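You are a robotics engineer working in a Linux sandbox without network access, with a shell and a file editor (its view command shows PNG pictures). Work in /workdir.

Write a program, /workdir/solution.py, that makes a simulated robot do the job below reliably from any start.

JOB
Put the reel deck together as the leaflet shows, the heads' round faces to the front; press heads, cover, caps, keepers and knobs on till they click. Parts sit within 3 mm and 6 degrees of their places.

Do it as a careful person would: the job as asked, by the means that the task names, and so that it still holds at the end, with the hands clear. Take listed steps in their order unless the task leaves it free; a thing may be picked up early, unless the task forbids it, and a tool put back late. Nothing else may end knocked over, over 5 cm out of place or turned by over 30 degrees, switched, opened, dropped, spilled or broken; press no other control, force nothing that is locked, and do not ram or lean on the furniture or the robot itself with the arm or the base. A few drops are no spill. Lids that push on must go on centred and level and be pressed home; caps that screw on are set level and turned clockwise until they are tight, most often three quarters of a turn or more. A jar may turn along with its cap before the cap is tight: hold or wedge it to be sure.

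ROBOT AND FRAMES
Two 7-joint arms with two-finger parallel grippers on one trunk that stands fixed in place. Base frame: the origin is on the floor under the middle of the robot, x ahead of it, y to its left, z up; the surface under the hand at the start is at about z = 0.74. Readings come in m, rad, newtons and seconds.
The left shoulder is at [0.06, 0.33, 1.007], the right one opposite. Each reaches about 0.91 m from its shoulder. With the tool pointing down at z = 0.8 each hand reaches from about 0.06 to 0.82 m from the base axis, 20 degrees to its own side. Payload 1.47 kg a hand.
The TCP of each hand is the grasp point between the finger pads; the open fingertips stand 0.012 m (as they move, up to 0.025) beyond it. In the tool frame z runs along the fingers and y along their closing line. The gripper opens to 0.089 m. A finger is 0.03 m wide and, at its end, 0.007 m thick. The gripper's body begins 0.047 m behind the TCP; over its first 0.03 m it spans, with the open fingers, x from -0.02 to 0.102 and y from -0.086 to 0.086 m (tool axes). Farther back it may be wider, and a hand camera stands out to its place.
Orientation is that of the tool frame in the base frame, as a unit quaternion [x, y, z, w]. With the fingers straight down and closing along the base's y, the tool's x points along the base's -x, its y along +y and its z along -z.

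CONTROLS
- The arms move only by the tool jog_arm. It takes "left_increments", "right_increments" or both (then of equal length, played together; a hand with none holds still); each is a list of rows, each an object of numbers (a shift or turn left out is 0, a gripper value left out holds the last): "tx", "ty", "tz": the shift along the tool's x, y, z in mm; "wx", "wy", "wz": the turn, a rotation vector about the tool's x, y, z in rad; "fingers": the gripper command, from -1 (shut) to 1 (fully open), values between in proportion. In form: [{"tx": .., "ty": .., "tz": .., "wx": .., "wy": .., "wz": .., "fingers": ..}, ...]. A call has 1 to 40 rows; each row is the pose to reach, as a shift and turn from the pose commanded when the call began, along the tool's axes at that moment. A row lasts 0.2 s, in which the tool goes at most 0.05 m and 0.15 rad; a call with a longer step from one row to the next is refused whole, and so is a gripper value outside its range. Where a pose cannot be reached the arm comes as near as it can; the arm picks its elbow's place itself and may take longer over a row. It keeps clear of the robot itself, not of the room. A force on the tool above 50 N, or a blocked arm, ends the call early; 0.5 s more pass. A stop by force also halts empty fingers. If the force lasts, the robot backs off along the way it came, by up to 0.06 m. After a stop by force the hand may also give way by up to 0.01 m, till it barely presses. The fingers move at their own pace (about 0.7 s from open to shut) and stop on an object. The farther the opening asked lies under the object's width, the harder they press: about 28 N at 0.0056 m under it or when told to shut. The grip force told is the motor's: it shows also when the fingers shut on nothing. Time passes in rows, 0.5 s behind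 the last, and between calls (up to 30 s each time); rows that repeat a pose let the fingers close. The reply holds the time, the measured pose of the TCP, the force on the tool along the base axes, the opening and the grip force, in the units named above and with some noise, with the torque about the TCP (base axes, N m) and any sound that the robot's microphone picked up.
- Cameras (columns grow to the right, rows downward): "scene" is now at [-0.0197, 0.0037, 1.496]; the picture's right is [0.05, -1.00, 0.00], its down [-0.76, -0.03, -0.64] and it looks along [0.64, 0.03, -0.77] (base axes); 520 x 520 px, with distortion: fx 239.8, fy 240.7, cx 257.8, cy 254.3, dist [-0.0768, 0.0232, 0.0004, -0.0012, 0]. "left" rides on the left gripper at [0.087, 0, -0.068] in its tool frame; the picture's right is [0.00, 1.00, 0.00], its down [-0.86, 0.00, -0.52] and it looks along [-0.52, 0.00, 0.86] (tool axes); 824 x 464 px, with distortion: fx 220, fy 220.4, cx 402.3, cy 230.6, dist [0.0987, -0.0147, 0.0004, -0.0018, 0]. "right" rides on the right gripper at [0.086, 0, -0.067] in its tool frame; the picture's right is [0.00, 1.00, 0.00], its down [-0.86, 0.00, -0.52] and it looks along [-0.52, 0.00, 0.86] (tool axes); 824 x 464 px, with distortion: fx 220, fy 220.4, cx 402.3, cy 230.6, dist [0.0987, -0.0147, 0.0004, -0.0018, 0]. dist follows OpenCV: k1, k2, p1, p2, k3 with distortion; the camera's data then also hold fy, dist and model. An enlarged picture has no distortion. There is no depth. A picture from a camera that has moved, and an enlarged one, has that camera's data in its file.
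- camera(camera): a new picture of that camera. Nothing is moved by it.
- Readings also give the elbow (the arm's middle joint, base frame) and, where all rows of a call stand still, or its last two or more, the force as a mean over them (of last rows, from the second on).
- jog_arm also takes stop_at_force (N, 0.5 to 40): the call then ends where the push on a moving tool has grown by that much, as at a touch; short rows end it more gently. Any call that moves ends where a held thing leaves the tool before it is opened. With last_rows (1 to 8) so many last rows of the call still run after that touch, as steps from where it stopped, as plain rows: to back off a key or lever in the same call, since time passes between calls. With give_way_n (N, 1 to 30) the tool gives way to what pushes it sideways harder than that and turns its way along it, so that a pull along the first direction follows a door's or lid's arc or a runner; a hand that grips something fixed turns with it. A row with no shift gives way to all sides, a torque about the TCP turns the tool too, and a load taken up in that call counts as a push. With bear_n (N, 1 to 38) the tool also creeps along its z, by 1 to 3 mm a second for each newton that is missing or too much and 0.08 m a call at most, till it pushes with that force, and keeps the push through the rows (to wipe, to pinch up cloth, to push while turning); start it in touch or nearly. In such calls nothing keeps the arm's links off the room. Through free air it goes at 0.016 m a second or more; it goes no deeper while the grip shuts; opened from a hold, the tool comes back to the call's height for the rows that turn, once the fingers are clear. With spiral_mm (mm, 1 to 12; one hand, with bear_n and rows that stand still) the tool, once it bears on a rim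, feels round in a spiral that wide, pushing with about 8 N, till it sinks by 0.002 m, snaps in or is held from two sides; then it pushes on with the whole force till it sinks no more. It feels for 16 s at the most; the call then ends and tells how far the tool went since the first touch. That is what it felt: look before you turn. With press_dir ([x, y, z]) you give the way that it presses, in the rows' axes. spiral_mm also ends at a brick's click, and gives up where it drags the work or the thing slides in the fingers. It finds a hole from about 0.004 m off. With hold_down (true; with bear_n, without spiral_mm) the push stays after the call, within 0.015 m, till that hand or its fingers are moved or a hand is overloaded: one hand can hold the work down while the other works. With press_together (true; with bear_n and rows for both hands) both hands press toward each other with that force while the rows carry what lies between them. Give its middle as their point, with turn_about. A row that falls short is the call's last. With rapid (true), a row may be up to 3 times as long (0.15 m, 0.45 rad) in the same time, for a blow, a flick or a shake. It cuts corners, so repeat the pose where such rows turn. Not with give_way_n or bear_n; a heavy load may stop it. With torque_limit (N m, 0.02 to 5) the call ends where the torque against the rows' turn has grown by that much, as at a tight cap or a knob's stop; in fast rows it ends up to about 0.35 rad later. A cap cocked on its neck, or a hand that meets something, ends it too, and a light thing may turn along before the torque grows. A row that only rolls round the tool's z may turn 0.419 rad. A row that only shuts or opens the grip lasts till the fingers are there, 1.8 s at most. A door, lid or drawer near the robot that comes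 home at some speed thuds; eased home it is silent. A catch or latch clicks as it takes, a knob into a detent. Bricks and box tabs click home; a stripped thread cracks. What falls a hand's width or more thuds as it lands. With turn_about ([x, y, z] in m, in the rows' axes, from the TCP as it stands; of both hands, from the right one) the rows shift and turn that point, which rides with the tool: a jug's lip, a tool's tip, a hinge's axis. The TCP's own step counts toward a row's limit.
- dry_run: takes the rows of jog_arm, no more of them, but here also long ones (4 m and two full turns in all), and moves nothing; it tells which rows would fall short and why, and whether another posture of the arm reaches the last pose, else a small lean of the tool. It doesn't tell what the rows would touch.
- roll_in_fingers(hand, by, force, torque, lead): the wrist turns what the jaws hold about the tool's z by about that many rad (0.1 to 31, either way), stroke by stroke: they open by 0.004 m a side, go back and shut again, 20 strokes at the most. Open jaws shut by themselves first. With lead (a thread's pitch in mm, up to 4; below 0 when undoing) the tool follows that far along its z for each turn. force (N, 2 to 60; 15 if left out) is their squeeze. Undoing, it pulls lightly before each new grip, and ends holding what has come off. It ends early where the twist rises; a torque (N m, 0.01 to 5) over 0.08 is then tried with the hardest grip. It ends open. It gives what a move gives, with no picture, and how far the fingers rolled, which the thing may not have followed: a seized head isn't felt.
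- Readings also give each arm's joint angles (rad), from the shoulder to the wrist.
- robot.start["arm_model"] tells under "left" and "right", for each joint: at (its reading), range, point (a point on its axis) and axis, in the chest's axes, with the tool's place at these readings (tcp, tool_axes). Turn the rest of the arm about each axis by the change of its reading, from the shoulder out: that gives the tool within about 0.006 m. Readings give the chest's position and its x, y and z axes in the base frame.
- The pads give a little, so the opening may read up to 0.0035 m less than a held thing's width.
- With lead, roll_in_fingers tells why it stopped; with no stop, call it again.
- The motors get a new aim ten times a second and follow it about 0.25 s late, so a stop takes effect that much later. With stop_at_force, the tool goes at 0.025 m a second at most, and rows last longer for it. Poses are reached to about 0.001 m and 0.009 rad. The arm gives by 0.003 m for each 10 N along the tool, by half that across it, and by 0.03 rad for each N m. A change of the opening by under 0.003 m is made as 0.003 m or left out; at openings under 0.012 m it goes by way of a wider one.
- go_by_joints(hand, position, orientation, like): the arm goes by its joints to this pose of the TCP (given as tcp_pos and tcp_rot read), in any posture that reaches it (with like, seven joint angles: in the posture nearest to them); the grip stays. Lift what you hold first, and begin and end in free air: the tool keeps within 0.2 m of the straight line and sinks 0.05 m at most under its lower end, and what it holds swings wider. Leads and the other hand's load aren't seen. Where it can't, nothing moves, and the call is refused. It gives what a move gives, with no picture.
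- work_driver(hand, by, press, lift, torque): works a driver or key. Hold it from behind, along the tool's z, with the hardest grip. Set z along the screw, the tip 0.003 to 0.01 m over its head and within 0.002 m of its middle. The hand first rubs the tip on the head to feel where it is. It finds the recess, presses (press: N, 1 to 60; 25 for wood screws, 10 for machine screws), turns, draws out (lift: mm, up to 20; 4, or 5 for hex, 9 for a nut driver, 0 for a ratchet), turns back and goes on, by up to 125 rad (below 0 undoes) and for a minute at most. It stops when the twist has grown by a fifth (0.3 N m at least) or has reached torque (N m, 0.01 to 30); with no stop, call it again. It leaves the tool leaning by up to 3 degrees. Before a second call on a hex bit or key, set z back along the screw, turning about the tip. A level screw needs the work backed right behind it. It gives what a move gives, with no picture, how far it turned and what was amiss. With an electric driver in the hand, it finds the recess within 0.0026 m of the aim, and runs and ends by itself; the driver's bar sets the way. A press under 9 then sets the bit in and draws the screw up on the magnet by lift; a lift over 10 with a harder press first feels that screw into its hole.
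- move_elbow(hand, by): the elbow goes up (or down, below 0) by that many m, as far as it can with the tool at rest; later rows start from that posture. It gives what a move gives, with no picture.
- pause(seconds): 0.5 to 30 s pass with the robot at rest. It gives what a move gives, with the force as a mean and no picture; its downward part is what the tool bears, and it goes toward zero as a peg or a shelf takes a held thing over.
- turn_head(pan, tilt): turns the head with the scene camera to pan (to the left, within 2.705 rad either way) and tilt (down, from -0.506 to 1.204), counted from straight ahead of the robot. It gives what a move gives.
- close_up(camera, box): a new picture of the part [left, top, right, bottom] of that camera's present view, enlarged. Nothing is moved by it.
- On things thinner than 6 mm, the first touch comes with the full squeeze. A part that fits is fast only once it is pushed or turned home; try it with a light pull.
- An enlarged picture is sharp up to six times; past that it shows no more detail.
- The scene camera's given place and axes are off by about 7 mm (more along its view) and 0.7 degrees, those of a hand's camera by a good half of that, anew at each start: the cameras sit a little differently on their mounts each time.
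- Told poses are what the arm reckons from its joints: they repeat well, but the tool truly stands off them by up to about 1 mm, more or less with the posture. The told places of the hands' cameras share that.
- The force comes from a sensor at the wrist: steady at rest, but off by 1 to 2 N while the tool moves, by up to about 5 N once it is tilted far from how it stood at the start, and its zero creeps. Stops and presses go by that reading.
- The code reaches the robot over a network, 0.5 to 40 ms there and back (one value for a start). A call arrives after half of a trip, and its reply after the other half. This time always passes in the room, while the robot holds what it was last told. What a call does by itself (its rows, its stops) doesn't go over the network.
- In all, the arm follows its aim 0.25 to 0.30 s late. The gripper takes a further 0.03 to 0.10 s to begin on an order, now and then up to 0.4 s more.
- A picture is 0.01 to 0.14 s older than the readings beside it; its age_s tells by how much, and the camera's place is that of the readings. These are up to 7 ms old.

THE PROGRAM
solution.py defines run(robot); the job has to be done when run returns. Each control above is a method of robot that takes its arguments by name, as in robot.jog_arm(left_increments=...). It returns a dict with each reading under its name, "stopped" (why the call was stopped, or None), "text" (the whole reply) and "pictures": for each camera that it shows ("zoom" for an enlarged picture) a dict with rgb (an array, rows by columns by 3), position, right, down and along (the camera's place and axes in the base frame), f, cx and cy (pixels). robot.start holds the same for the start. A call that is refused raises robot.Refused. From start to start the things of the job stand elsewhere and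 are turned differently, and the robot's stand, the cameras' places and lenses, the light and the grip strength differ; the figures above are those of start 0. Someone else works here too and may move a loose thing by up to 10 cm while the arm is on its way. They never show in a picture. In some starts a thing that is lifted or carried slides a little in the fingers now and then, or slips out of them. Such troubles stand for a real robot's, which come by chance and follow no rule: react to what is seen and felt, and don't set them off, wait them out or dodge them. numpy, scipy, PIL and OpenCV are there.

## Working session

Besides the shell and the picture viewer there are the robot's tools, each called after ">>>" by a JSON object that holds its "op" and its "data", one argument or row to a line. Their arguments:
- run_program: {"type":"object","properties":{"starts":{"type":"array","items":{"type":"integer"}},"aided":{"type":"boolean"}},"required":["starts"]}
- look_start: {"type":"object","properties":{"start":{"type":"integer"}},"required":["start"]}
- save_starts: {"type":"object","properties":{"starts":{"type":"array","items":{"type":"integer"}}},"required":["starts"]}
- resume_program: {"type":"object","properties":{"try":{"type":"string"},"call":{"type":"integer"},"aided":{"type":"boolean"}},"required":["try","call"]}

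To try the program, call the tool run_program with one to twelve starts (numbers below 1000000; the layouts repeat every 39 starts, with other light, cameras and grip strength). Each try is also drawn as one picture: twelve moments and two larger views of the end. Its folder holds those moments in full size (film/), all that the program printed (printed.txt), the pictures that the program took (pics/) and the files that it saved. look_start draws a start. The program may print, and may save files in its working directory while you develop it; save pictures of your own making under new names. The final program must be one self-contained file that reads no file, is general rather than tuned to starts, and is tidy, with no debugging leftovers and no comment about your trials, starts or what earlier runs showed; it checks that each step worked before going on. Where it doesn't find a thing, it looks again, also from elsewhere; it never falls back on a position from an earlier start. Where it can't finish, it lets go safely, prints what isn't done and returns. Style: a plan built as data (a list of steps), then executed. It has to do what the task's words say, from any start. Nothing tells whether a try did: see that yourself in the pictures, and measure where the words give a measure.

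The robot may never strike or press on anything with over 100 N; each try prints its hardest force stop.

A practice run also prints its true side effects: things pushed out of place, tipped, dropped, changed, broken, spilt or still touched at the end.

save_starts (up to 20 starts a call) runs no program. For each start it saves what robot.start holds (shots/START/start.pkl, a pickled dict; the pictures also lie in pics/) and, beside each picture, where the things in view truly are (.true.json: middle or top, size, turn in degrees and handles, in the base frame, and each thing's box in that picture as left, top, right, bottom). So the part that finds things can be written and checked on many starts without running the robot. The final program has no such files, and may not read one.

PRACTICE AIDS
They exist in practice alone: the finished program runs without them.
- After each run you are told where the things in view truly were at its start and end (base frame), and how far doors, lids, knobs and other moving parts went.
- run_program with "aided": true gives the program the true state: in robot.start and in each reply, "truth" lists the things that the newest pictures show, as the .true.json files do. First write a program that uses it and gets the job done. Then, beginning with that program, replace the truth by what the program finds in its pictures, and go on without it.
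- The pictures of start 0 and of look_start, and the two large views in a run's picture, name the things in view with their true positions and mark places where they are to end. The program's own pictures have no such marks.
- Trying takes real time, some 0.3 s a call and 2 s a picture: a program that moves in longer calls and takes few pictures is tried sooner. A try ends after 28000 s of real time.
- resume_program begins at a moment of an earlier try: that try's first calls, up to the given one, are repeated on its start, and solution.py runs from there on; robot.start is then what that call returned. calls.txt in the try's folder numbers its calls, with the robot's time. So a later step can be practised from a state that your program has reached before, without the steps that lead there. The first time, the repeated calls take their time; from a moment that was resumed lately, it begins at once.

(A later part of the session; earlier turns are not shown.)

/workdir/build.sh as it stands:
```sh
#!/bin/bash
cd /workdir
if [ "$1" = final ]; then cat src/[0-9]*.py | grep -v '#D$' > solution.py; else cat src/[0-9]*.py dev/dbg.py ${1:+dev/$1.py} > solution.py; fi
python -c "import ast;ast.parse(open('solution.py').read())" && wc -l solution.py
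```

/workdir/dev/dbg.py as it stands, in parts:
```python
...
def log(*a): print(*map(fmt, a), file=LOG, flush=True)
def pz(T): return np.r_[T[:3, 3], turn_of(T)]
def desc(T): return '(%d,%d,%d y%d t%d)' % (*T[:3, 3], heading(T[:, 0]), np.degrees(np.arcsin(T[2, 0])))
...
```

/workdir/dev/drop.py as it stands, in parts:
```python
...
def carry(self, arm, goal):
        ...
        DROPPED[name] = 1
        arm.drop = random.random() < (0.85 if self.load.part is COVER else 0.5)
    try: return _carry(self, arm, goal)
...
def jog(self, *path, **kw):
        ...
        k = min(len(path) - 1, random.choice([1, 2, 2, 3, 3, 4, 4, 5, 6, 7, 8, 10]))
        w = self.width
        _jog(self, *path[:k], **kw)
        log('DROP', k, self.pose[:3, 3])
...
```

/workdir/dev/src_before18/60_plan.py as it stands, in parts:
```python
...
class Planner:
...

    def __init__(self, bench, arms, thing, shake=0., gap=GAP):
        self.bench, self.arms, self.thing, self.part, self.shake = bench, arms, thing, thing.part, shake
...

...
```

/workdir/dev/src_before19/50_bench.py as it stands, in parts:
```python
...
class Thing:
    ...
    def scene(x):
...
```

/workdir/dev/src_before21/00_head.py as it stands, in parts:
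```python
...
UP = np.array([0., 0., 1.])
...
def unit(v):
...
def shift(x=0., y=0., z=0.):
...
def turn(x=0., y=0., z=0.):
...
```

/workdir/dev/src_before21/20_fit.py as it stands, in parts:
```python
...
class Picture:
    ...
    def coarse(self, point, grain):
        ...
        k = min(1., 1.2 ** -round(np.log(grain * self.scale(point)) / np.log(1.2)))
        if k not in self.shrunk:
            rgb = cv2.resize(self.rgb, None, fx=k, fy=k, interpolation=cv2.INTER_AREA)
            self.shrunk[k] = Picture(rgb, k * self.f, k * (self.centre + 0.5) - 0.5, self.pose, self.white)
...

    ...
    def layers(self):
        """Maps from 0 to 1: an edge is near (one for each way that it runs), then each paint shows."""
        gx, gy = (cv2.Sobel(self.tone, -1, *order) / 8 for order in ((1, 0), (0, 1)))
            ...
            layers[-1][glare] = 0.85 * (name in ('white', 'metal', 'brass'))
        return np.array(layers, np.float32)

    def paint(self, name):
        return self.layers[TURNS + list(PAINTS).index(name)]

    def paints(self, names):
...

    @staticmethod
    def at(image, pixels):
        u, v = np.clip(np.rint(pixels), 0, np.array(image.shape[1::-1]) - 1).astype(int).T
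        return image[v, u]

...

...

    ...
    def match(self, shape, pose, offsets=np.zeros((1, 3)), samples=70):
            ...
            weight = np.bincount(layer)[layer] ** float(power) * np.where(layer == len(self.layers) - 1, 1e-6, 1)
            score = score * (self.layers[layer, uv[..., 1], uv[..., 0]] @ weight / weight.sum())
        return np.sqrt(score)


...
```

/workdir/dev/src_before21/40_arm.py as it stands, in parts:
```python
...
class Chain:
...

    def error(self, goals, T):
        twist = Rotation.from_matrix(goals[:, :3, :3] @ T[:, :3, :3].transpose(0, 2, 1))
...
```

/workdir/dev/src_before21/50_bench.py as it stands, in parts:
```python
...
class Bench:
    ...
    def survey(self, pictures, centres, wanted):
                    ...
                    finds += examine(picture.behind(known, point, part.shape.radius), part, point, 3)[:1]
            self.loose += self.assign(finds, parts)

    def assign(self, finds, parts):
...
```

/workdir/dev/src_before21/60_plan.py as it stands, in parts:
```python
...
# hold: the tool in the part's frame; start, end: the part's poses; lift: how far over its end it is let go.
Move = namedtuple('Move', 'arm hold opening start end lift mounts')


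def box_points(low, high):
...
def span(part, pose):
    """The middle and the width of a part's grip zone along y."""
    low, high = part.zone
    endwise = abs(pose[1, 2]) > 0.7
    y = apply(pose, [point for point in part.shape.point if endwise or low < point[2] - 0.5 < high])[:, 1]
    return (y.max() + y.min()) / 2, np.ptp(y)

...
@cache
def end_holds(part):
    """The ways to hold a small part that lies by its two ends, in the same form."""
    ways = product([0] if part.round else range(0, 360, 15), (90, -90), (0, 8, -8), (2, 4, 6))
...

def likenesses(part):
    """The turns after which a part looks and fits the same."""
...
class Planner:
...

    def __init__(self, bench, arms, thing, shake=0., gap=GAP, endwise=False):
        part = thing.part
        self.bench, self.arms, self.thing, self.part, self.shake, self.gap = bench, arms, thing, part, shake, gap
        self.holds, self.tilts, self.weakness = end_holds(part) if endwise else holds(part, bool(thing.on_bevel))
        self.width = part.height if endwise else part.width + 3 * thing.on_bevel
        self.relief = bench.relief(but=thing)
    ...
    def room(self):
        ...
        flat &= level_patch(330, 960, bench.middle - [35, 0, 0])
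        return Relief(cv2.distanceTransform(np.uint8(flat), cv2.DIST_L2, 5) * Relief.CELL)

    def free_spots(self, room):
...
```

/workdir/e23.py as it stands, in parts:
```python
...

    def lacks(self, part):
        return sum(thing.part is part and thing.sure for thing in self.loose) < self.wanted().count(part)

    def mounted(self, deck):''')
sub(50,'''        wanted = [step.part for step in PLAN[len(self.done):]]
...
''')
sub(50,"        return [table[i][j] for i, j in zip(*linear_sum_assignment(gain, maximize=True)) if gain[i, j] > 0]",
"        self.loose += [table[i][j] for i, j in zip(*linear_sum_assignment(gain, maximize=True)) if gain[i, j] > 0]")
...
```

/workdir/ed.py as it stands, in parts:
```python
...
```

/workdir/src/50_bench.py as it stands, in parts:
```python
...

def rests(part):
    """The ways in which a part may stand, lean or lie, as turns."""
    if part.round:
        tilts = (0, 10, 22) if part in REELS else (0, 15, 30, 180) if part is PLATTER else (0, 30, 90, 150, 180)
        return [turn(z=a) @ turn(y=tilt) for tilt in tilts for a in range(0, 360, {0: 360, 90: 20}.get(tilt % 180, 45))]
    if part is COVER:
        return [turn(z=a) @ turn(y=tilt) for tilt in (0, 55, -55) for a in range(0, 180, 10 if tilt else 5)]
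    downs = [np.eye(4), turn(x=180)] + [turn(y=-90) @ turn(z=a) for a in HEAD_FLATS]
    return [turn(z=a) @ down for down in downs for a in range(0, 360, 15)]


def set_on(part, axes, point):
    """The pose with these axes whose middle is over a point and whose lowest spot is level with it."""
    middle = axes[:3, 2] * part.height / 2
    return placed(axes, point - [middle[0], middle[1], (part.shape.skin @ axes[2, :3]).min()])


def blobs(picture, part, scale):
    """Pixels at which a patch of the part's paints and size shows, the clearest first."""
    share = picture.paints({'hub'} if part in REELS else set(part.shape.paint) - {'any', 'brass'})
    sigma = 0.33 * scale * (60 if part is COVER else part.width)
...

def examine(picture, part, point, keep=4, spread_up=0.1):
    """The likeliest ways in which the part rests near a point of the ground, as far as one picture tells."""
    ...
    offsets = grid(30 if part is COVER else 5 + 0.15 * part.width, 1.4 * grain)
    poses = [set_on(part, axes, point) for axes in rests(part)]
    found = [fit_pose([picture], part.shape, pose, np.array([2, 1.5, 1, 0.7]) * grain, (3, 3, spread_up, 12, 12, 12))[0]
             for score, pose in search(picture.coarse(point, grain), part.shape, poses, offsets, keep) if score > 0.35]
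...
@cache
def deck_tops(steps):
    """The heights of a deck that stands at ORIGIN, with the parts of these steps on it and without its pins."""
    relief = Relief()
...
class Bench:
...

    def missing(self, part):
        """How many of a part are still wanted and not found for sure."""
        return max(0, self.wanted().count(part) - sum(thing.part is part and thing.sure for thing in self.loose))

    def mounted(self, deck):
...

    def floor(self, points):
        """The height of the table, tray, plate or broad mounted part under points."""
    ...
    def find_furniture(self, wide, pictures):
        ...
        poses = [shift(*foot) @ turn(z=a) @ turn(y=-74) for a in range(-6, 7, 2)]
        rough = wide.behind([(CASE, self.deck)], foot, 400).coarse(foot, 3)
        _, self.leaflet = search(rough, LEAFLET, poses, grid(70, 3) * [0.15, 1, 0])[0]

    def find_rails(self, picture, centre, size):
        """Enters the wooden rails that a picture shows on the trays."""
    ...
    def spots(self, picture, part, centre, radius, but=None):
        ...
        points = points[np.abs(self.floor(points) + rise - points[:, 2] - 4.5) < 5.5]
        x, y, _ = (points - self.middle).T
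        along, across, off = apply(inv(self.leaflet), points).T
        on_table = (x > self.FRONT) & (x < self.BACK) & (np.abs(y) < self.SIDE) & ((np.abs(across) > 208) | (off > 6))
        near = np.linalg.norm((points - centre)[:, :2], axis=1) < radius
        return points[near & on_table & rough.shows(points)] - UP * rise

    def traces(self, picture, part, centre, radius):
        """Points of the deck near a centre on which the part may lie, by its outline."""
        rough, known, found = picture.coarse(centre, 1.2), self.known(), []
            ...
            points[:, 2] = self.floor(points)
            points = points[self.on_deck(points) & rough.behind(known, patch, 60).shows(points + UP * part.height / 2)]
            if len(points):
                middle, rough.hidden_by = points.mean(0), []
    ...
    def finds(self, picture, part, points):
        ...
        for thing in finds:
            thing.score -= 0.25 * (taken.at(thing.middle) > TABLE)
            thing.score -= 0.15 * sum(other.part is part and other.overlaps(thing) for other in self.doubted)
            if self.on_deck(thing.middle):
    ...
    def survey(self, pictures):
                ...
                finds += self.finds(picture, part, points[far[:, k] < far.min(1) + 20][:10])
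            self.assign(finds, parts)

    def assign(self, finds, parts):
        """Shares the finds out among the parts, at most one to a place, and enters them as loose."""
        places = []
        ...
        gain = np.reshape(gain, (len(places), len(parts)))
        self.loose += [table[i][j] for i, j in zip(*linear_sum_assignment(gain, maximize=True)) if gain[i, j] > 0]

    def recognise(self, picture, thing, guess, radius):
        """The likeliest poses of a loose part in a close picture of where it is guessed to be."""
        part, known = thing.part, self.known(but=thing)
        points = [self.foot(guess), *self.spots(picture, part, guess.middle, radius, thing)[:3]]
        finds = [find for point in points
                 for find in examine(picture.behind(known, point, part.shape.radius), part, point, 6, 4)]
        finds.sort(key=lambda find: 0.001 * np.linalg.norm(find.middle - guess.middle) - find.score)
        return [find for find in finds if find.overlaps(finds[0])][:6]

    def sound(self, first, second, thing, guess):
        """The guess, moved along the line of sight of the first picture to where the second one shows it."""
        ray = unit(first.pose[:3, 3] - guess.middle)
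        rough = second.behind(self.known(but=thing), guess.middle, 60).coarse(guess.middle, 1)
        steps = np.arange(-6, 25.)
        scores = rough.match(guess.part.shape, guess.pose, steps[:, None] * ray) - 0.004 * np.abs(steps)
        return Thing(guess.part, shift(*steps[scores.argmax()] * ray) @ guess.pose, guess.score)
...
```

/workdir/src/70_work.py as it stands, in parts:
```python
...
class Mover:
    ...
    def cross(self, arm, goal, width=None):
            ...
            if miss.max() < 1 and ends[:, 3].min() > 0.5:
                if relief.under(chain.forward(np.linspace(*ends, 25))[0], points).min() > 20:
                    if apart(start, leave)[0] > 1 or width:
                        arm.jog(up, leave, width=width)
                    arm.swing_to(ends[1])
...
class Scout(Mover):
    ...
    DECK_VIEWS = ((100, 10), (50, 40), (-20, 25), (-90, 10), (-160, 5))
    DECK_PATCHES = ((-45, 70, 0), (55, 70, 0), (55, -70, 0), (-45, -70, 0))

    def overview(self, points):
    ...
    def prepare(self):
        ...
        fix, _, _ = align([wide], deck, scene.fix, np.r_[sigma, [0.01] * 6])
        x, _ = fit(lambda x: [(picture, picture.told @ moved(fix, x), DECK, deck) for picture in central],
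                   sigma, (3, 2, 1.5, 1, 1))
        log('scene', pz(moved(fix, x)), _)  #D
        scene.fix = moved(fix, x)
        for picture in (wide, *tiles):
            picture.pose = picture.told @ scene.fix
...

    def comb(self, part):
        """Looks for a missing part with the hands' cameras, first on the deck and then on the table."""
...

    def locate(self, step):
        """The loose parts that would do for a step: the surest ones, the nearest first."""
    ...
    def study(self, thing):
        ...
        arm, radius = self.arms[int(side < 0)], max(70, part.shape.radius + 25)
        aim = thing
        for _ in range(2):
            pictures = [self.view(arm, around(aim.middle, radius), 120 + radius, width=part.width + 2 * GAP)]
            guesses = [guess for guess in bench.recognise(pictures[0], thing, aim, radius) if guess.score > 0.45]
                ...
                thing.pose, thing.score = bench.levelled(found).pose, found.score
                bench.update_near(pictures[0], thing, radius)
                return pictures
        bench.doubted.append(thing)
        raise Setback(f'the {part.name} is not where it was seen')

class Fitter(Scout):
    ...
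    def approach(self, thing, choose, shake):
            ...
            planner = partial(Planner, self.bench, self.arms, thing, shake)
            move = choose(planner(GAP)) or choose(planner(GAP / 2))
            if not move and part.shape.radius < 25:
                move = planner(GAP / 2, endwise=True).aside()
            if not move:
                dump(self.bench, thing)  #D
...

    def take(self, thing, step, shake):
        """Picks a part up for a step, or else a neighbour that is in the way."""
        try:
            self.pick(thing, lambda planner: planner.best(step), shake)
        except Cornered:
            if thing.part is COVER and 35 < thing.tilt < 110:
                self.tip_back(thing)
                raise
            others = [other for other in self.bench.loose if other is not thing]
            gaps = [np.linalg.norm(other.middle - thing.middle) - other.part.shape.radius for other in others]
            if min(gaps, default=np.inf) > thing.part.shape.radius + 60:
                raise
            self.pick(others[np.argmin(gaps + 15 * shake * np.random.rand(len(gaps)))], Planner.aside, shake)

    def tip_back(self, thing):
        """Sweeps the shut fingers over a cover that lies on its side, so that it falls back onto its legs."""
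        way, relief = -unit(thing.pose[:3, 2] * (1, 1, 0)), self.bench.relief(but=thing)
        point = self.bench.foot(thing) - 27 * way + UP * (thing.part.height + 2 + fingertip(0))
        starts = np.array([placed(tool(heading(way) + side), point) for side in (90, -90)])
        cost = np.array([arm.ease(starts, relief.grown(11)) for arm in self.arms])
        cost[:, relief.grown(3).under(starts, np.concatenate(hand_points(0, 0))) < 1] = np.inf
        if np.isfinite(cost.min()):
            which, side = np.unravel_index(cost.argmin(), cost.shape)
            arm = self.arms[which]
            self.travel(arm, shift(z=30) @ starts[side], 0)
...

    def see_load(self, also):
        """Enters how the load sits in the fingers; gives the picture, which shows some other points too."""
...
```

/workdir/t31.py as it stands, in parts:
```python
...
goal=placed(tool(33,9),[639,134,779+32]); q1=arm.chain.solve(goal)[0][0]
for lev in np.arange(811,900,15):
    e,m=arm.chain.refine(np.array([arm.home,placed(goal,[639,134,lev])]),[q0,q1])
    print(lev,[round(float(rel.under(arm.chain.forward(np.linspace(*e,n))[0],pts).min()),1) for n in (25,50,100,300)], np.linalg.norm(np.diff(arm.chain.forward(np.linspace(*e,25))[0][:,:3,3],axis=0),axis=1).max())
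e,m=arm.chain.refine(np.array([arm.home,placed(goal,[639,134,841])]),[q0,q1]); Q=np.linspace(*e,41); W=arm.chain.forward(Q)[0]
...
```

```bash
cd /workdir; cat > e25.py <<'E'
exec(open('ed.py').read())
# rests: propped poses
cut(50,"def rests(part):","def set_on(",'''def rests(part):
    """The ways in which a part may stand, lean or lie, as turns."""
    if part.round:
        tilts = (0, 10, 22) if part in REELS else (0, 15, 30, 180) if part is PLATTER else (0, 30, 90, 150, 180)
        return [turn(z=a) @ turn(y=tilt) for tilt in tilts for a in range(0, 360, {0: 360, 90: 20}.get(tilt % 180, 45))]
    if part is COVER:
        return [turn(z=a) @ turn(y=tilt) for tilt in (0, 55, -55) for a in range(0, 180, 10 if tilt else 5)]
    downs = [np.eye(4), turn(x=180)] + [turn(y=-90) @ turn(z=a) for a in HEAD_FLATS]
    return [turn(z=a) @ down for down in downs for a in range(0, 360, 15)]


def props(part):
    """The ways in which a part may be propped up on something after a fall, as turns."""
    tilts = (15, 30, 45, 60, 75) + (() if part in REELS else (110, 130))
    spins = (0,) if part.round else range(0, 180 if part is COVER else 360, 45)
    return [turn(z=a) @ turn(y=tilt) @ turn(z=spin)
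            for a, tilt, spin in product(range(0, 360, 10 if part is COVER else 20), tilts, spins)]


''')
sub(50,"def examine(picture, part, point, keep=4, spread_up=0.1):","def examine(picture, part, point, keep=4, spread_up=0.1, ways=rests):")
sub(50,"    poses = [set_on(part, axes, point) for axes in rests(part)]\n    found","    poses = [set_on(part, axes, point) for axes in ways(part)]\n    found")
cut(50,"    def recognise(self, picture, thing, guess, radius):","    def sound(",'''    def recognise(self, picture, thing, guess, radius):
        """The likeliest poses of a loose part in a close picture of where it is guessed to be."""
        def best(points, ways):
            finds = [find for point in points
                     for find in examine(picture.behind(known, point, part.shape.radius), part, point, 6, 4, ways)]
            return sorted(finds, key=lambda find: 0.001 * np.linalg.norm(find.middle - guess.middle) - find.score)

        part, known = thing.part, self.known(but=thing)
        finds = best([self.foot(guess), *self.spots(picture, part, guess.middle, radius, thing)[:3]], rests)
        finds = [find for find in finds if find.overlaps(finds[0])][:6]
        if not finds or finds[0].score < 0.75:
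            finds += best([self.foot(find) for find in [guess] + finds[:1]], props)[:4]
        return sorted(finds, key=lambda find: -find.score)

''')
sub(50,'''        x, y, _ = (points - self.middle).T
        along, across, off = apply(inv(self.leaflet), points).T
        on_table = (x > self.FRONT) & (x < self.BACK) & (np.abs(y) < self.SIDE) & ((np.abs(across) > 208) | (off > 6))
        near = np.linalg.norm((points - centre)[:, :2], axis=1) < radius
        return points[near & on_table & rough.shows(points)] - UP * rise
''','''        near = np.linalg.norm((points - centre)[:, :2], axis=1) < radius
        return points[near & self.on_table(points) & rough.shows(points)] - UP * rise
''')
sub(50,'''    def floor(self, points):''','''    def on_table(self, points):
        """Which points are over the table, and not behind the leaflet."""
        (x, y, _), (_, across, off) = (points - self.middle).T, apply(inv(self.leaflet), points).T
        return (x > self.FRONT) & (x < self.BACK) & (np.abs(y) < self.SIDE) & ((np.abs(across) > 208) | (off > 6))

    def floor(self, points):''')
sub(50,'''        """Points of the deck near a centre on which the part may lie, by its outline."""''','''        """Points of the ground near a centre on which the part may lie, by its outline."""''')
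sub(50,'''            points = points[self.on_deck(points) & rough.behind(known, patch, 60).shows(points + UP * part.height / 2)]
''','''            middles = points + UP * part.height / 2
            points = points[self.on_table(middles) & rough.behind(known, points.mean(0), 80).shows(middles)]
''')
sub(50,'''            thing.score -= 0.25 * (taken.at(thing.middle) > TABLE)
''','''            thing.score -= 0.25 * (taken.at(around(thing.middle, 3)).max() > TABLE)
''')
sub(50,"            self.assign(finds, parts)\n","            self.loose += self.assign(finds, parts)\n")
sub(50,'''    def assign(self, finds, parts):
        """Shares the finds out among the parts, at most one to a place, and enters them as loose."""''','''    @staticmethod
    def assign(finds, parts):
        """Shares the finds out among the parts, at most one to a place; the best come first."""''')
sub(50,"        self.loose += [table[i][j] for i, j in zip(*linear","        return [table[i][j] for i, j in zip(*linear")
sub(50,'''        rough = wide.behind([(CASE, self.deck)], foot, 400).coarse(foot, 3)
        _, self.leaflet = search(rough, LEAFLET, poses, grid(70, 3) * [0.15, 1, 0])[0]
''','''        rough = wide.behind([(CASE, self.deck)], foot, 400).coarse(foot, 3)
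        _, self.leaflet = search(rough, LEAFLET, poses, grid(70, 3) * [0.15, 1, 0])[0]
        wide.hidden_by = []
''')
sub(50,'''    def missing(self, part):
        """How many of a part are still wanted and not found for sure."""
        return max(0, self.wanted().count(part) - sum(thing.part is part and thing.sure for thing in self.loose))
''','''    def lacks(self, part):
        """Whether more of a part are wanted than have been found for sure."""
        return self.wanted().count(part) > sum(thing.part is part and thing.sure for thing in self.loose)
''')
# scene calibration
sub(70,'''        x, _ = fit(lambda x: [(picture, picture.told @ moved(fix, x), DECK, deck) for picture in central],
                   sigma, (3, 2, 1.5, 1, 1))
        log('scene', pz(moved(fix, x)), _)  #D
        scene.fix = moved(fix, x)
''','''        x, support = fit(lambda x: [(picture, picture.told @ moved(fix, x), DECK, deck) for picture in central],
                         sigma, (3, 2, 1.5, 1, 1))
        log('scene', pz(moved(fix, x)), support)  #D
        if support > 0.3:
            scene.fix = moved(fix, x)
''')
# swing
sub(70,'''                if relief.under(chain.forward(np.linspace(*ends, 25))[0], points).min() > 20:
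                    if apart(start, leave)[0] > 1 or width:
''','''                if relief.under(chain.sweep(*ends), points).min() > 20:
                    if apart(start, leave)[0] > 1 or width is not None:
''')
sub(40,'''    def error(self, goals, T):''','''    def sweep(self, first, last):
        """The poses that the tool may pass between two postures; one of the heavy joints may lag or lead."""
        lags = 0.09 * np.r_[np.eye(7)[[0, 1, 3]], -np.eye(7)[[0, 1, 3]]]
        shares = np.clip(np.linspace(0, 1, 45)[:, None, None] + lags, 0, 1).reshape(-1, 7)
        shares = np.linspace(0, 1, 45).repeat(6)[:, None] + np.sin(np.pi * shares) * np.tile(lags, (45, 1))
        return self.forward(first + shares * (last - first))[0]

    def error(self, goals, T):''')
cut(40,"        lags = 0.09 * np.r_","    def error(self, goals, T):",'''        lags, share = np.r_[np.eye(7)[[0, 1, 3]], -np.eye(7)[[0, 1, 3]]], np.linspace(0, 1, 45)[:, None, None]
        shares = share + lags * np.minimum(0.09, np.minimum(share, 1 - share))
        return self.forward(first + shares.reshape(-1, 7) * (last - first))[0]

''')
# comb
sub(70,"    DECK_PATCHES = ((-45, 70, 0), (55, 70, 0), (55, -70, 0), (-45, -70, 0))\n",
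"    DECK_PATCHES = [(x, y, 0) for y in (170, 57, -57, -170) for x in (-72, 72)]\n")
cut(70,"    def comb(self, part):","    def locate(self, step):",'''    def leads(self, part):
        """Places where a part may be: where it seemed to be, then on and around the deck, then all over the table."""
        bench = self.bench
        yield from [thing for thing in bench.loose if thing.part is part and not thing.sure]
        patches = apply(bench.deck, self.DECK_PATCHES)
        for centres, radius, seek in ((patches, 95, bench.traces), (bench.tiles, 160, bench.spots)):
            finds = []
            for centre in centres:
                with suppress(Setback):
                    arm, centre = self.arms[int(centre[1] < bench.middle[1])], np.r_[centre[:2], bench.floor(centre)]
                    picture = self.view(arm, around(centre, radius), 130 + radius, 30)
                    finds += bench.finds(picture, part, seek(picture, part, centre, radius)[:8])
            log('comb', *['%.2f t%d %s' % (t.score, t.tilt, t.middle.round()) for t in bench.assign(finds, [part] * 4)])  #D
            yield from bench.assign(finds, [part] * 4)

    def comb(self, part):
        """Follows leads with the hands' cameras while a part is lacking."""
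        bench, leads = self.bench, self.leads(part)
        while bench.lacks(part) and (thing := next(leads, None)):
            bench.loose += [thing] * (thing not in bench.loose)
            try:
                self.study(thing)
            except Setback:
                bench.loose.remove(thing)

''')
sub(70,'''        aim = thing
        for _ in range(2):''','''        aim = thing
        bench.doubted.append(thing)
        for _ in range(2):''')
sub(70,'''                bench.update_near(pictures[0], thing, radius)
                return pictures
        bench.doubted.append(thing)
''','''                bench.update_near(pictures[0], thing, radius)
                bench.doubted.pop()
                return pictures
''')
# shove
cut(60,"@cache\ndef end_holds(part):","def likenesses(part):","")
sub(60,"Move = namedtuple('Move', 'arm hold opening start end lift mounts')\n","Move = namedtuple('Move', 'arm hold opening start end lift mounts')\nStroke = namedtuple('Stroke', 'arm start end')\n")
sub(60,"shake=0., gap=GAP, endwise=False):","shake=0., gap=GAP):")
sub(60,"end_holds(part) if endwise else holds(part, bool(thing.on_bevel))","holds(part, bool(thing.on_bevel))")
sub(60,"part.height if endwise else part.width + 3 * thing.on_bevel","part.width + 3 * thing.on_bevel")
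sub(60,'''    low, high = part.zone
    endwise = abs(pose[1, 2]) > 0.7
    y = apply(pose, [point for point in part.shape.point if endwise or low < point[2] - 0.5 < high])[:, 1]
''','''    low, high = part.zone
    y = apply(pose, [point for point in part.shape.point if low < point[2] - 0.5 < high])[:, 1]
''')
sub(60,'''        return Relief(cv2.distanceTransform(np.uint8(flat), cv2.DIST_L2, 5) * Relief.CELL)
''','''        return depths(flat)
''')
sub(50,'''@cache
def deck_tops(steps):''','''def depths(mask):
    """How deep each cell lies in a mask."""
    return Relief(cv2.distanceTransform(np.uint8(mask), cv2.DIST_L2, 5) * Relief.CELL)


@cache
def deck_tops(steps):''')
open(F[60],'a').write('''
    def stroke(self, way, length, deepest=np.inf):
        """The best level stroke of the shut fingers that shoves the part so far along a way, or None."""
        skin, (finger, body) = apply(self.thing.pose, self.part.shape.skin), hand_points(0, 0)
        point = self.thing.middle - way * (((self.thing.middle - skin) @ way).max() + 15)
        starts = np.array([placed(tool(heading(way) + side, tilt), point) @ shift(x=x)
                           for side, tilt, x in product((90, -90), range(-20, 21, 10), range(-12, 13, 6))])
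        hands = np.concatenate([shift(*far * way) @ starts for far in np.arange(0, length + 12, 3)])
        need = np.maximum(1.5 - self.tight.under(hands, finger), 4 - self.soft.under(hands, body))
        starts[:, 2, 3] += need.reshape(-1, len(starts)).max(0)
        x, _, z = np.array([apply(inv(start), skin).T for start in starts]).transpose(1, 0, 2)
        bite = np.where(np.abs(x) < 14, fingertip(0) - z, 0).max(1)
        starts[:, 2, 3] += np.maximum(bite - deepest, 0)
        ends = shift(*(length + 9) * way) @ starts
        cost = self.strains(starts) + self.strains(ends) + 3 * np.abs(starts[:, 2, 0]) - 0.4 * np.minimum(bite, 8)
        cost += 0.03 * np.linalg.norm((starts[:, :3, 3] - point)[:, :2], axis=1) + np.where(bite < 1.8, np.inf, 0)
        a, k = np.unravel_index(cost.argmin(), cost.shape)
        if np.isfinite(cost[a, k]):
            return Stroke(self.arms[a], starts[k], ends[k])

    def shove(self):
        """A stroke that tips a fallen cover back onto its legs, or takes a part to where there is room; or None."""
        bench, thing = self.bench, self.thing
        if self.part is COVER and 35 < thing.tilt < 110:
            return self.stroke(-unit(thing.pose[:3, 2] * (1, 1, 0)), 31, 6.5)
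        level = bench.floor(apply(thing.pose, self.part.shape.skin)).min()
        room = depths((np.abs(self.relief.z - level) < 1) & level_patch(410, 1000, bench.middle + [45, 0, 0]))
        ways, lengths = np.array([turn(z=a)[:3, 0] for a in range(0, 360, 5)]), np.arange(0, 290, 3)
        rooms = room.at(thing.middle + ways[:, None] * lengths[:, None])
        least = np.minimum(rooms[0, 0] - 2 + 0.1 * lengths, 0.35 * min(self.part.width, 25))
        gain = np.minimum(rooms, self.part.shape.radius + 25) - rooms[0, 0] - 0.04 * lengths
        gain[np.maximum.accumulate(rooms < least, axis=1)] = 0
        gain[:, :8] = 0
        for k in np.argsort(self.shake * np.random.rand(len(ways)) - gain.max(1) / 5):
            stroke = gain[k].max() > 5 and self.stroke(ways[k], lengths[gain[k].argmax()])
            if stroke:
                return stroke
''')
sub(70,'''            if not move and part.shape.radius < 25:
                move = planner(GAP / 2, endwise=True).aside()
''','')
cut(70,"    def take(self, thing, step, shake):","    def see_load(self, also):",'''    def take(self, thing, step, shake):
        """Picks a part up for a step; if it is cornered, shoves it free or else picks up a neighbour."""
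        try:
            self.pick(thing, lambda planner: planner.best(step), shake)
        except Cornered:
            stroke = Planner(self.bench, self.arms, thing, shake).shove()
            if stroke:
                self.sweep(*stroke)
                raise
            others = [other for other in self.bench.loose if other is not thing]
            gaps = [np.linalg.norm(other.middle - thing.middle) - other.part.shape.radius for other in others]
            if min(gaps, default=np.inf) > thing.part.shape.radius + 60:
                raise
            self.pick(others[np.argmin(gaps + 15 * shake * np.random.rand(len(gaps)))], Planner.aside, shake)

    def sweep(self, arm, start, end):
        """Makes a light stroke with the shut fingers."""
        log('shove', arm.side, desc(start), desc(end))  #D
        self.travel(arm, shift(z=30) @ start, 0)
        if not arm.feel_to(start, 4, step=3):
            arm.feel_to(end, 6, step=3)
        arm.jog(shift(z=30) @ arm.aim, step=10)

''')
E
python e25.py && ./build.sh drop; cat t15.py; ls runs/021_start53/none* | head -3; python t31.py | head -0; sed -i 's/^for lev in np.arange(811,900,15):/for lev in np.arange(811,930,15):/; s/for n in (25,50,100,300)\]/for n in (25,)],rel.under(arm.chain.sweep(*e),pts).min()/' t31.py; python t31.py | head -8
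```

```text
2057 solution.py
exec(open('off.py').read())
C=pickle.load(open('cal10.pkl','rb'))
def show(B,f,name='v/a.png',R=70):
    z=B.relief(but=f).z; c=B.ground.cells(f.middle); n=int(R/1.5)
    a=z[c[0]-n:c[0]+n,c[1]-n:c[1]+n]; im=cv2.applyColorMap(np.uint8(np.clip((a-740)*6,0,255)),cv2.COLORMAP_JET); im=cv2.resize(im,None,fx=6,fy=6,interpolation=0)
    for p in apply(f.pose,f.part.shape.point): u=((p[:2]-B.ground.CORNER)/1.5+.5-c+n)*6; cv2.circle(im,(int(u[1]),int(u[0])),1,(255,255,255),-1)
    return im[::-1,::-1,::-1]
def load(f):
    deck,g,r,mid,leaf,nd,L,i=pickle.load(open(f,'rb')); B=Bench(deck); B.ground.z=cv2.imdecode(g,0)+np.float32(700); B.rails.z=cv2.imdecode(r,0)+np.float32(700); B.middle,B.leaflet,B.done=mid,leaf,PLAN[:nd]
    B.loose=[Thing(BY[n],T,s) for n,T,s in L]; return B,B.loose[i]
if __name__=='__main__':
    B=bench(20,C[20]['left'][1]); f=[t for t in B.loose if t.part is ERASE][0]; print(f.pose); sheet([show(B,f)],1)
runs/021_start53/none1.pkl
runs/021_start53/none10.pkl
runs/021_start53/none11.pkl
811 [-5.0] -101.4583740234375 48.97425510991507
826 [8.5] -87.03240966796875 48.72066660315895
841 [22.1] -72.7923583984375 48.475290103221
856 [35.7] -58.73309326171875 48.237025441027896
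871 [49.4] -44.89404296875 48.00452775803481
886 [63.1] -31.3018798828125 47.77607128317686
901 [76.9] -18.06622314453125 47.54924965799948
916 [90.9] -5.37646484375 47.32011937281906Exception ignored on flushing sys.stdout:
BrokenPipeError: [Errno 32] Broken pipe
```

```bash
cd /workdir; sed -i 's/np.minimum(0.09, np.minimum(share, 1 - share))/np.minimum(0.04, np.minimum(share, 1 - share))/' src/40_arm.py; python t31.py 2>&1| head -6; cat > t32.py <<'E'
__name__='x'; exec(open('t15.py').read())
import time
def log(*a): pass
def desc(T): return '(%d,%d,%.1f y%d t%d)' % (*T[:3, 3], heading(T[:, 0]), np.degrees(np.arcsin(T[2, 0])))
rig=Rig(FakeRobot(14)); ims=[]
def trial(B,f,step,name):
    t0=time.time(); P=Planner(B,rig.arms,f); m=P.best(step) or Planner(B,rig.arms,f,0,GAP/2).best(step); t1=time.time(); s=P.shove()
    print(name,f.middle.round(),'move' if m else 'NONE',s and (s.arm.side,desc(s.start),desc(s.end)),'%.1f %.1f'%(t1-t0,time.time()-t1))
    im=np.ascontiguousarray(show(B,f,R=150)[::-1,::-1]); c=B.ground.cells(f.middle)
    if s:
        for T,col in ((s.start,(0,0,0)),(s.end,(255,0,255))):
            for p in apply(T,hand_points(0,0)[0]):
                if p[2]<T[2,3]-10: u=((p[:2]-B.ground.CORNER)/1.5+.5-c+100)*6; cv2.circle(im,(int(u[1]),int(u[0])),4,col,-1)
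    ims.append(cv2.resize(im[::-1,::-1],None,fx=.3,fy=.3,interpolation=cv2.INTER_AREA))
B,f=load('runs/021_start53/none5.pkl'); trial(B,f,PLAN[17],'knob')
done=B.done; B.loose=[]
for part,n,ax,pt in ((CAP,8,turn(),(640,221,740)),(CAP,8,turn(x=90),(640,221,740)),(GUIDE,6,turn(),(560,221,740)),(ERASE,0,turn(x=90),(600,221,740)),(PLATTER,10,turn(x=50),(600,221,740)),(CAP,8,turn(x=90),apply(B.deck,(-33,50,0))),(KEEPER,15,turn(x=90),apply(B.deck,(-32,0,0)))):
    B.done=PLAN[:n]; f=Thing(part,set_on(part,ax,np.array(pt,float))); B.loose=[f]; trial(B,f,PLAN[n],part.name)
sheet(ims,4)
E
python t32.py
```

```text
811 [-5.0] -48.555419921875 48.97425510991507
826 [8.5] -34.271240234375 48.72066660315895
841 [22.1] -20.05194091796875 48.475290103221
856 [35.7] -5.9017333984375 48.237025441027896
871 [49.4] 8.17156982421875 48.00452775803481
886 [63.1] 22.1529541015625 47.77607128317686
knob [600. 224. 752.] NONE ('left', '(575,231,774.8 y84 t0)', '(722,218,774.8 y84 t0)') 16.8 0.2
roller cap [640. 221. 746.] move ('left', '(619,236,774.8 y80 t0)', '(723,218,774.8 y80 t0)') 5.8 0.3
roller cap [640. 221. 748.] move ('left', '(618,236,774.8 y80 t0)', '(722,218,774.8 y80 t0)') 5.9 0.2
guide roller [560. 221. 747.] move ('left', '(583,237,774.8 y100 t0)', '(459,215,774.8 y100 t0)') 2.3 0.2
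erase head [600. 221. 750.] move ('left', '(623,229,774.8 y95 t0)', '(462,214,774.8 y95 t0)') 16.4 0.2
reel platter [600. 221. 763.] move ('left', '(640,230,786.0 y-85 t0)', '(479,216,786.0 y-85 t0)') 3.8 0.2
roller cap [557.  98. 803.] NONE ('right', '(565,122,820.8 y9 t0)', '(591,-25,820.8 y9 t0)') 10.7 3.8
reel keeper [559.  48. 806.] NONE None 15.7 3.9
```

View /workdir/v/a.png

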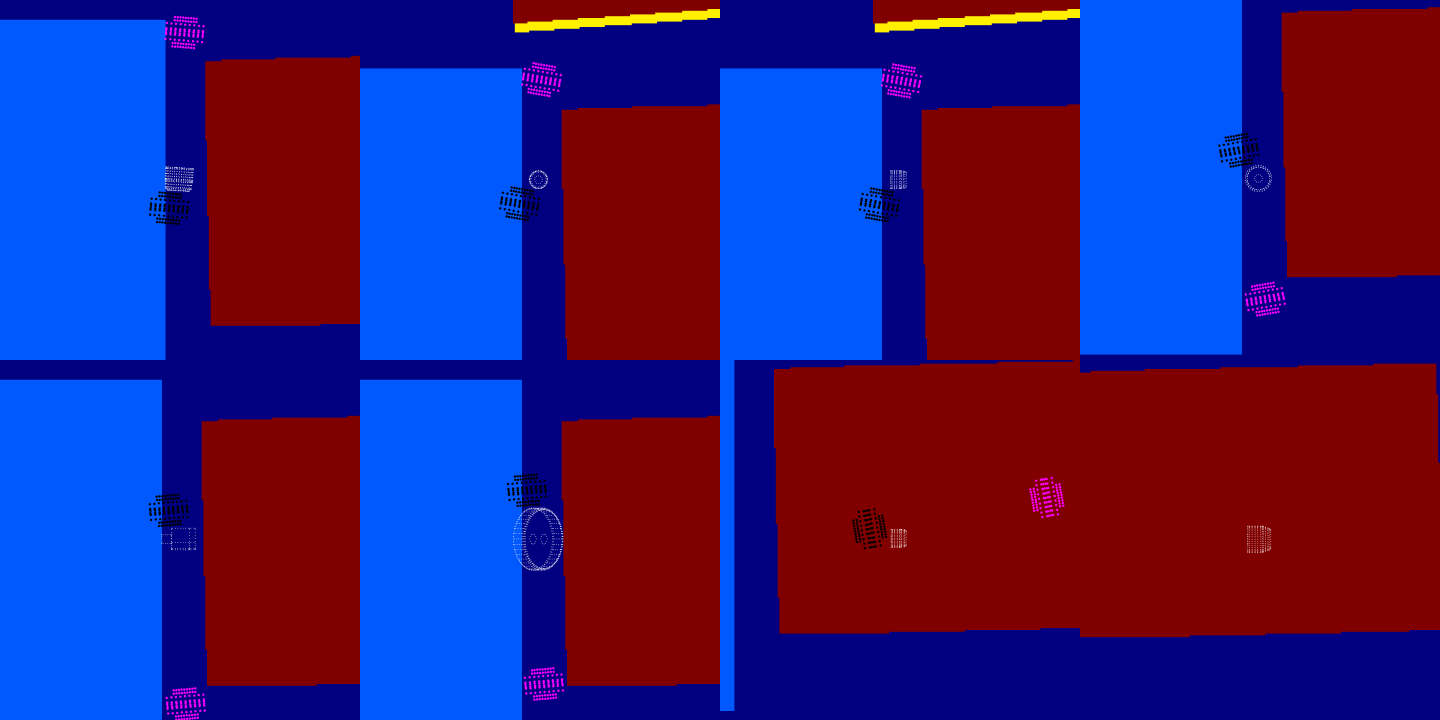

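```bash
cd /workdir; cat > e26.py <<'E'
exec(open('ed.py').read())
sub(60,"def likenesses(part):",'''@cache
def end_holds(part):
    """The ways to hold a small part that lies by its two ends, in the same form."""
    ways = product([0] if part.round else range(0, 360, 15), (90, -90), range(-12, 13, 4), (-3, 0, 3, 6))
    found = [(shift(z=part.height / 2) @ turn(z=spin) @ turn(x=side) @ shift(x, 0, depth - fingertip(part.height)),
              0, 6 / (depth + 5) + 0.05 * abs(x)) for spin, side, x, depth in ways]
    return tuple(map(np.array, zip(*found)))


def likenesses(part):''')
sub(60,"shake=0., gap=GAP):","shake=0., gap=GAP, endwise=False):")
sub(60,"= holds(part, bool(thing.on_bevel))","= end_holds(part) if endwise else holds(part, bool(thing.on_bevel))")
sub(60,"part.width + 3 * thing.on_bevel","part.height if endwise else part.width + 3 * thing.on_bevel")
sub(60,'''    low, high = part.zone
    y = apply(pose, [point for point in part.shape.point if low < point[2] - 0.5 < high])[:, 1]
''','''    low, high = part.zone
    endwise = abs(pose[1, 2]) > 0.7
    y = apply(pose, [point for point in part.shape.point if endwise or low < point[2] - 0.5 < high])[:, 1]
''')
sub(70,'''            move = choose(planner(GAP)) or choose(planner(GAP / 2))
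''','''            move = choose(planner(GAP)) or choose(planner(GAP / 2))
            if not move and part.shape.radius < 25:
                move = planner(GAP / 2, endwise=True).aside()
''')
sub(60,"'arm start end')","'arm start end cost')")
sub(60,"            return Stroke(self.arms[a], starts[k], ends[k])","            return Stroke(self.arms[a], starts[k], ends[k], cost[a, k] + self.shake * np.random.rand())")
sub(60,"cost += 0.03 * np.linalg.norm((starts[:, :3, 3] - point)[:, :2], axis=1) +","cost += 0.15 * np.abs(x.mean(1)) +")
cut(60,"        gain = np.minimum(rooms, self.part.shape.radius + 25)","            if stroke:\n",'''        gain = np.minimum(rooms, self.part.shape.radius + 25) - rooms[0, 0] - 0.04 * lengths * (1 + ways[:, :1])
        gain[np.maximum.accumulate(rooms < least, axis=1) | (lengths < 20)] = 0
        strokes = [(self.stroke(way, lengths[gains.argmax()]), gains.max())
                   for way, gains in zip(ways, gain) if gains.max() > 5]
        strokes = [stroke._replace(cost=stroke.cost - 0.15 * best) for stroke, best in strokes if stroke]
        return min(strokes, key=lambda stroke: stroke.cost, default=None)
''')
sub(60,'''            if stroke:
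                return stroke
''','')
sub(70,"                self.sweep(*stroke)\n","                self.sweep(stroke)\n")
sub(70,'''    def sweep(self, arm, start, end):
        """Makes a light stroke with the shut fingers."""
''','''    def sweep(self, stroke):
        """Makes a light stroke with the shut fingers."""
        arm, start, end, _ = stroke
''')
E
python e26.py; sed -i "s/; t1=time.time(); s=P.shove()/; e=f.part.shape.radius<25 and Planner(B,rig.arms,f,0,1.5,True).aside(); name+=' END'+desc(e.start@e.hold)+desc(e.end@e.hold) if e else ''; t1=time.time(); s=P.shove()/; s/m=P.best(step) or Planner(B,rig.arms,f,0,GAP\/2).best(step)/m=0/" t32.py; python t32.py
```

```text
knob [600. 224. 752.] NONE ('left', '(625,231,777.1 y-85 t10)', '(466,217,777.1 y-85 t10)') 0.1 0.4
roller cap [640. 221. 746.] NONE ('left', '(661,234,774.8 y95 t0)', '(458,217,774.8 y95 t0)') 0.2 0.4
roller cap [640. 221. 748.] NONE ('left', '(661,234,774.8 y95 t0)', '(458,217,774.8 y95 t0)') 0.1 0.4
guide roller [560. 221. 747.] NONE ('left', '(583,237,774.8 y100 t0)', '(459,215,774.8 y100 t0)') 0.1 0.3
erase head [600. 221. 750.] NONE ('left', '(623,229,774.8 y95 t0)', '(462,214,774.8 y95 t0)') 1.5 0.2
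reel platter [600. 221. 763.] NONE ('left', '(640,230,786.0 y-85 t0)', '(479,216,786.0 y-85 t0)') 0.1 0.2
roller cap [557.  98. 803.] NONE ('right', '(565,122,820.8 y9 t0)', '(591,-25,820.8 y9 t0)') 0.1 4.8
reel keeper [559.  48. 806.] NONE None 0.2 3.7
```

```bash
cd /workdir; cat > t33.py <<'E'
__name__='x'; exec(open('t15.py').read())
rig=Rig(FakeRobot(14))
B,f=load('runs/021_start53/none5.pkl')
def chk(f):
    P=Planner(B,rig.arms,f,0,1.5,True); s,c=P.picks(); print('picks',np.isfinite(c).sum(),c.min())
    ends,_,risk=P.stops()[2]; l,_=P.costs(ends,.2); print('leave',np.isfinite(l).sum(), np.isfinite(l.min(1)).any(0).astype(int), np.isfinite(c.min(1)).any(0).astype(int),sep='\n')
    print(len(ends), np.isfinite(risk).sum())
chk(f)
B.done=PLAN[:15]; f=Thing(KEEPER,set_on(KEEPER,turn(x=90),apply(B.deck,(-30,0,0)))); B.loose=[f]; chk(f)
E
python t33.py
```

```text
picks 26 1.47330815817886
leave
0
[0 0 0 0 0 0 0 0 0 0 0 0 0 0 0 0 0 0 0 0 0 0 0 0 0 0 0 0 0 0 0 0 0 0 0 0 0 0 0 0 0 0 0 0 0 0 0 0 0 0 0 0 0 0 0 0]
[1 1 0 0 0 0 0 0 0 0 0 0 1 0 0 0 1 0 0 0 1 1 1 1 1 1 1 1 0 0 0 0 1 1 0 0 1 0 0 0 1 0 0 0 1 1 0 0 1 1 0 0 1 1 0 0]
360 360
picks 56 1.1454650141146907
leave
0
[0 0 0 0 0 0 0 0 0 0 0 0 0 0 0 0 0 0 0 0 0 0 0 0 0 0 0 0 0 0 0 0 0 0 0 0 0 0 0 0 0 0 0 0 0 0 0 0 0 0 0 0 0 0 0 0]
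[0 0 0 0 0 0 0 0 0 0 0 0 0 0 0 0 0 0 0 0 1 1 1 1 1 1 1 1 1 1 1 1 1 1 1 1 0 0 0 0 0 0 0 0 0 0 0 0 0 0 0 0 0 0 0 0]
360 360
```

```bash
cd /workdir; sed -i 's/ways = product(\[0\] if part.round else range(0, 360, 15), (90, -90)/ways = product([90] if part.round else range(0, 360, 15), (90, -90)/' src/60_plan.py; python t32.py; cat > t34.py <<'E'
exec(open('rr.py').read())
run='021_start41'; P,D,get=hand_pics(run); L=open(f'runs/{run}/log.txt').read().split('\n')
B=Bench(D['right']); B.done=PLAN[:2]; B.ground.z[:]=TRAY
G=[i for i,d in enumerate(P) if d['step']==3 and d['next'].startswith(('guesses','hover'))]; ims=[]
pics=[get(P[i]) for i in G[2:8]]
f=Thing(PLAY,set_on(PLAY,turn(),np.array([615,-303,749.]))); B.loose=[f]
for k in (0,2,4):
    t0=time.time(); g=B.recognise(pics[k],f,f,70); print(['%.2f/%d'%(x.score,x.tilt) for x in g],time.time()-t0)
    for o in (1,3):
        r=B.refine([pics[k],pics[o]],f,g); print('  ',round(r.score,2),round(r.tilt),r.middle,r.pose[2,:3])
    ims+=[draw(pics[k],[(PLAY.shape,g[0].pose)],1.5,crop=(f.middle,300,300)),draw(pics[3],[(PLAY.shape,r.pose)],.7,crop=(f.middle,300,300))]
sheet(ims,6)
E
python t34.py
```

```text
knob END(600,227,776.7 y86 t0)(487,349,785.5 y0 t0) [600. 224. 752.] NONE ('left', '(625,231,777.1 y-85 t10)', '(466,217,777.1 y-85 t10)') 0.3 0.5
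roller cap [640. 221. 746.] NONE ('left', '(661,234,774.8 y95 t0)', '(458,217,774.8 y95 t0)') 0.3 0.4
roller cap [640. 221. 748.] NONE ('left', '(661,234,774.8 y95 t0)', '(458,217,774.8 y95 t0)') 0.2 0.3
guide roller [560. 221. 747.] NONE ('left', '(583,237,774.8 y100 t0)', '(459,215,774.8 y100 t0)') 0.2 0.3
erase head [600. 221. 750.] NONE ('left', '(623,229,774.8 y95 t0)', '(462,214,774.8 y95 t0)') 1.4 0.2
reel platter [600. 221. 763.] NONE ('left', '(640,230,786.0 y-85 t0)', '(479,216,786.0 y-85 t0)') 0.1 0.2
roller cap END(569,97,821.4 y0 t0)(493,355,775.4 y30 t0) [557.  98. 803.] NONE ('right', '(565,122,820.8 y9 t0)', '(591,-25,820.8 y9 t0)') 0.2 4.9
reel keeper END(571,47,825.0 y180 t0)(615,-240,779.0 y-120 t0) [559.  48. 806.] NONE None 0.3 3.5
['0.76/56', '0.60/45', '0.59/45', '0.53/1', '0.53/11', '0.52/1', '0.51/1', '0.50/1', '0.50/1', '0.50/0'] 4.019960403442383
   0.75 57 [ 618.22 -310.15  760.8 ] [ 0.15 -0.82  0.55]
   0.71 55 [ 617.93 -309.83  761.21] [ 0.13 -0.81  0.57]
['0.77/55', '0.68/47', '0.56/55', '0.55/30', '0.54/0', '0.52/0', '0.47/1', '0.46/0', '0.45/1', '0.45/0'] 3.631061315536499
   0.77 54 [ 617.88 -309.57  760.78] [ 0.13 -0.79  0.59]
   0.71 54 [ 617.77 -309.64  761.18] [ 0.13 -0.8   0.58]
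['0.78/56', '0.72/50', '0.58/44', '0.55/0', '0.53/1', '0.53/1', '0.53/1', '0.53/1', '0.52/29', '0.50/1'] 4.449019193649292
   0.76 55 [ 618.14 -309.83  760.9 ] [ 0.14 -0.8   0.58]
   0.7 55 [ 618.18 -309.84  761.55] [ 0.14 -0.81  0.57]
```

View /workdir/v/a.png

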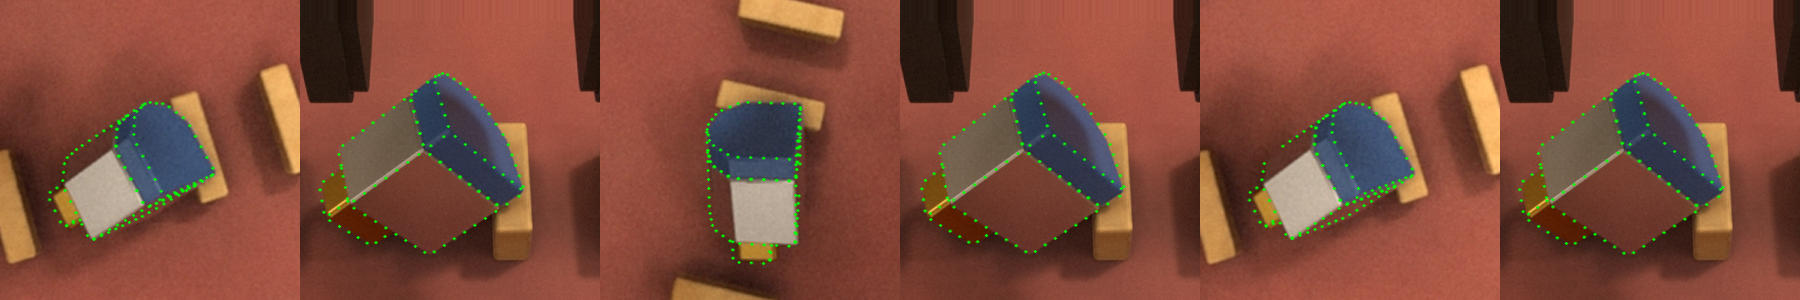

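```bash
cd /workdir; cat > e27.py <<'E'
exec(open('ed.py').read())
sub(20,'''        if k not in self.shrunk:
''','''        if k == 1:
            return self
        if k not in self.shrunk:
''')
sub(20,'"""Maps from 0 to 1: an edge','"""Maps from 0 to 255: an edge')
sub(20,"        return np.array(layers, np.float32)\n","        return np.array([np.uint8(255 * layer + 0.5) for layer in layers])\n")
sub(20,"        return self.layers[TURNS + list(PAINTS).index(name)]\n","        return self.layers[TURNS + list(PAINTS).index(name)] / np.float32(255)\n")
sub(20,"@ weight / weight.sum())\n        return np.sqrt(score)","@ weight / weight.sum())\n        return np.sqrt(score) / 255")
E
python e27.py; grep -n "\.white = \|\.white=" src/*.py; cat >> t8.py <<'E'
import resource; print(resource.getrusage(resource.RUSAGE_SELF).ru_maxrss//1024)
E
python t8.py 20; python t30.py 2>&1 | head -4
```

```text
src/20_fit.py:20:        self.rgb, self.f, self.centre, self.pose, self.white = rgb, f, np.array(centre), pose, np.float32(white)
src/40_arm.py:102:        self.white = (200, 200, 200)
src/50_bench.py:137:    picture.white = np.float32(np.median(pixels[pixels.min(1) >= np.percentile(pixels.min(1), 90)], axis=0))
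src/70_work.py:123:            camera.white = plate_colour(pictures, deck)
src/70_work.py:125:            picture.behind(self.bench.mounted(deck), deck[:3, 3], 200).white = np.float32(camera.white)
src/70_work.py:142:        scene.white = plate_colour([wide], deck)
20 18 159 1.0 44.8 0.2s junk erase head 0.58 [-144.  192.   14.] leaf [203. -18.] ['head 0.75/2', 'play 0.69/1', 'reco 0.61/1']
468
[('guide roller', [85.0, 111.0, 7.0], 0), ('reel platter', [6.0, -118.0, 6.0], 0), ('guide roller', [65.0, 12.0, 7.0], 0), ('pinch roller', [-19.0, 1.0, 7.0], 0), ('reel keeper', [-79.0, -26.0, 9.0], 0), ('black knob', [41.0, -48.0, 10.0], 180), ('roller cap', [25.0, 49.0, 6.0], 180), ('roller cap', [5.0, 121.0, 6.0], 0), ('erase head', [87.0, -108.0, 14.0], 0)]
guide roller | 0.68/2 OLLER2 | 0.68/2 OLLER2 | 0.54/89 [-149, 117] | 0.50/88 [138, 121] | 0.50/87 [138, 122] | 0.48/87 [134, 146] | 0.47/87 [135, 145] | 10s
reel platter | 0.36/179 oller9 | 0.36/179 oller9 | 0.34/177 oller8 | 0.34/179 [-79, 119] | 0.33/177 [-79, 122] | 0.33/178 [-78, 119] | 0.32/32  knob12 | 6s
guide roller | 0.68/2 OLLER2 | 0.68/2 OLLER2 | 0.54/89 [-149, 117] | 0.50/88 [138, 121] | 0.50/87 [138, 122] | 0.48/87 [134, 146] | 0.47/87 [135, 145] | 9s
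```

```bash
cd /workdir; python - <<'E'
s=open('dev/drop.py').read()
s=s.replace("        arm.drop = random","        arm.bench = self.bench\n        arm.drop = random")
s=s.replace("        w = self.width\n","""        over = [i for i, T in enumerate(path) if self.bench.on_deck(T[:3, 3])]
        if over and random.random() < 0.55: k = min(len(path) - 1, max(1, over[0] + random.choice([-1, -1, -1, 0, 1, 2, 3])))
        w = self.width
""")
open('dev/drop.py','w').write(s)
E
./build.sh drop
```

```text
2074 solution.py
```

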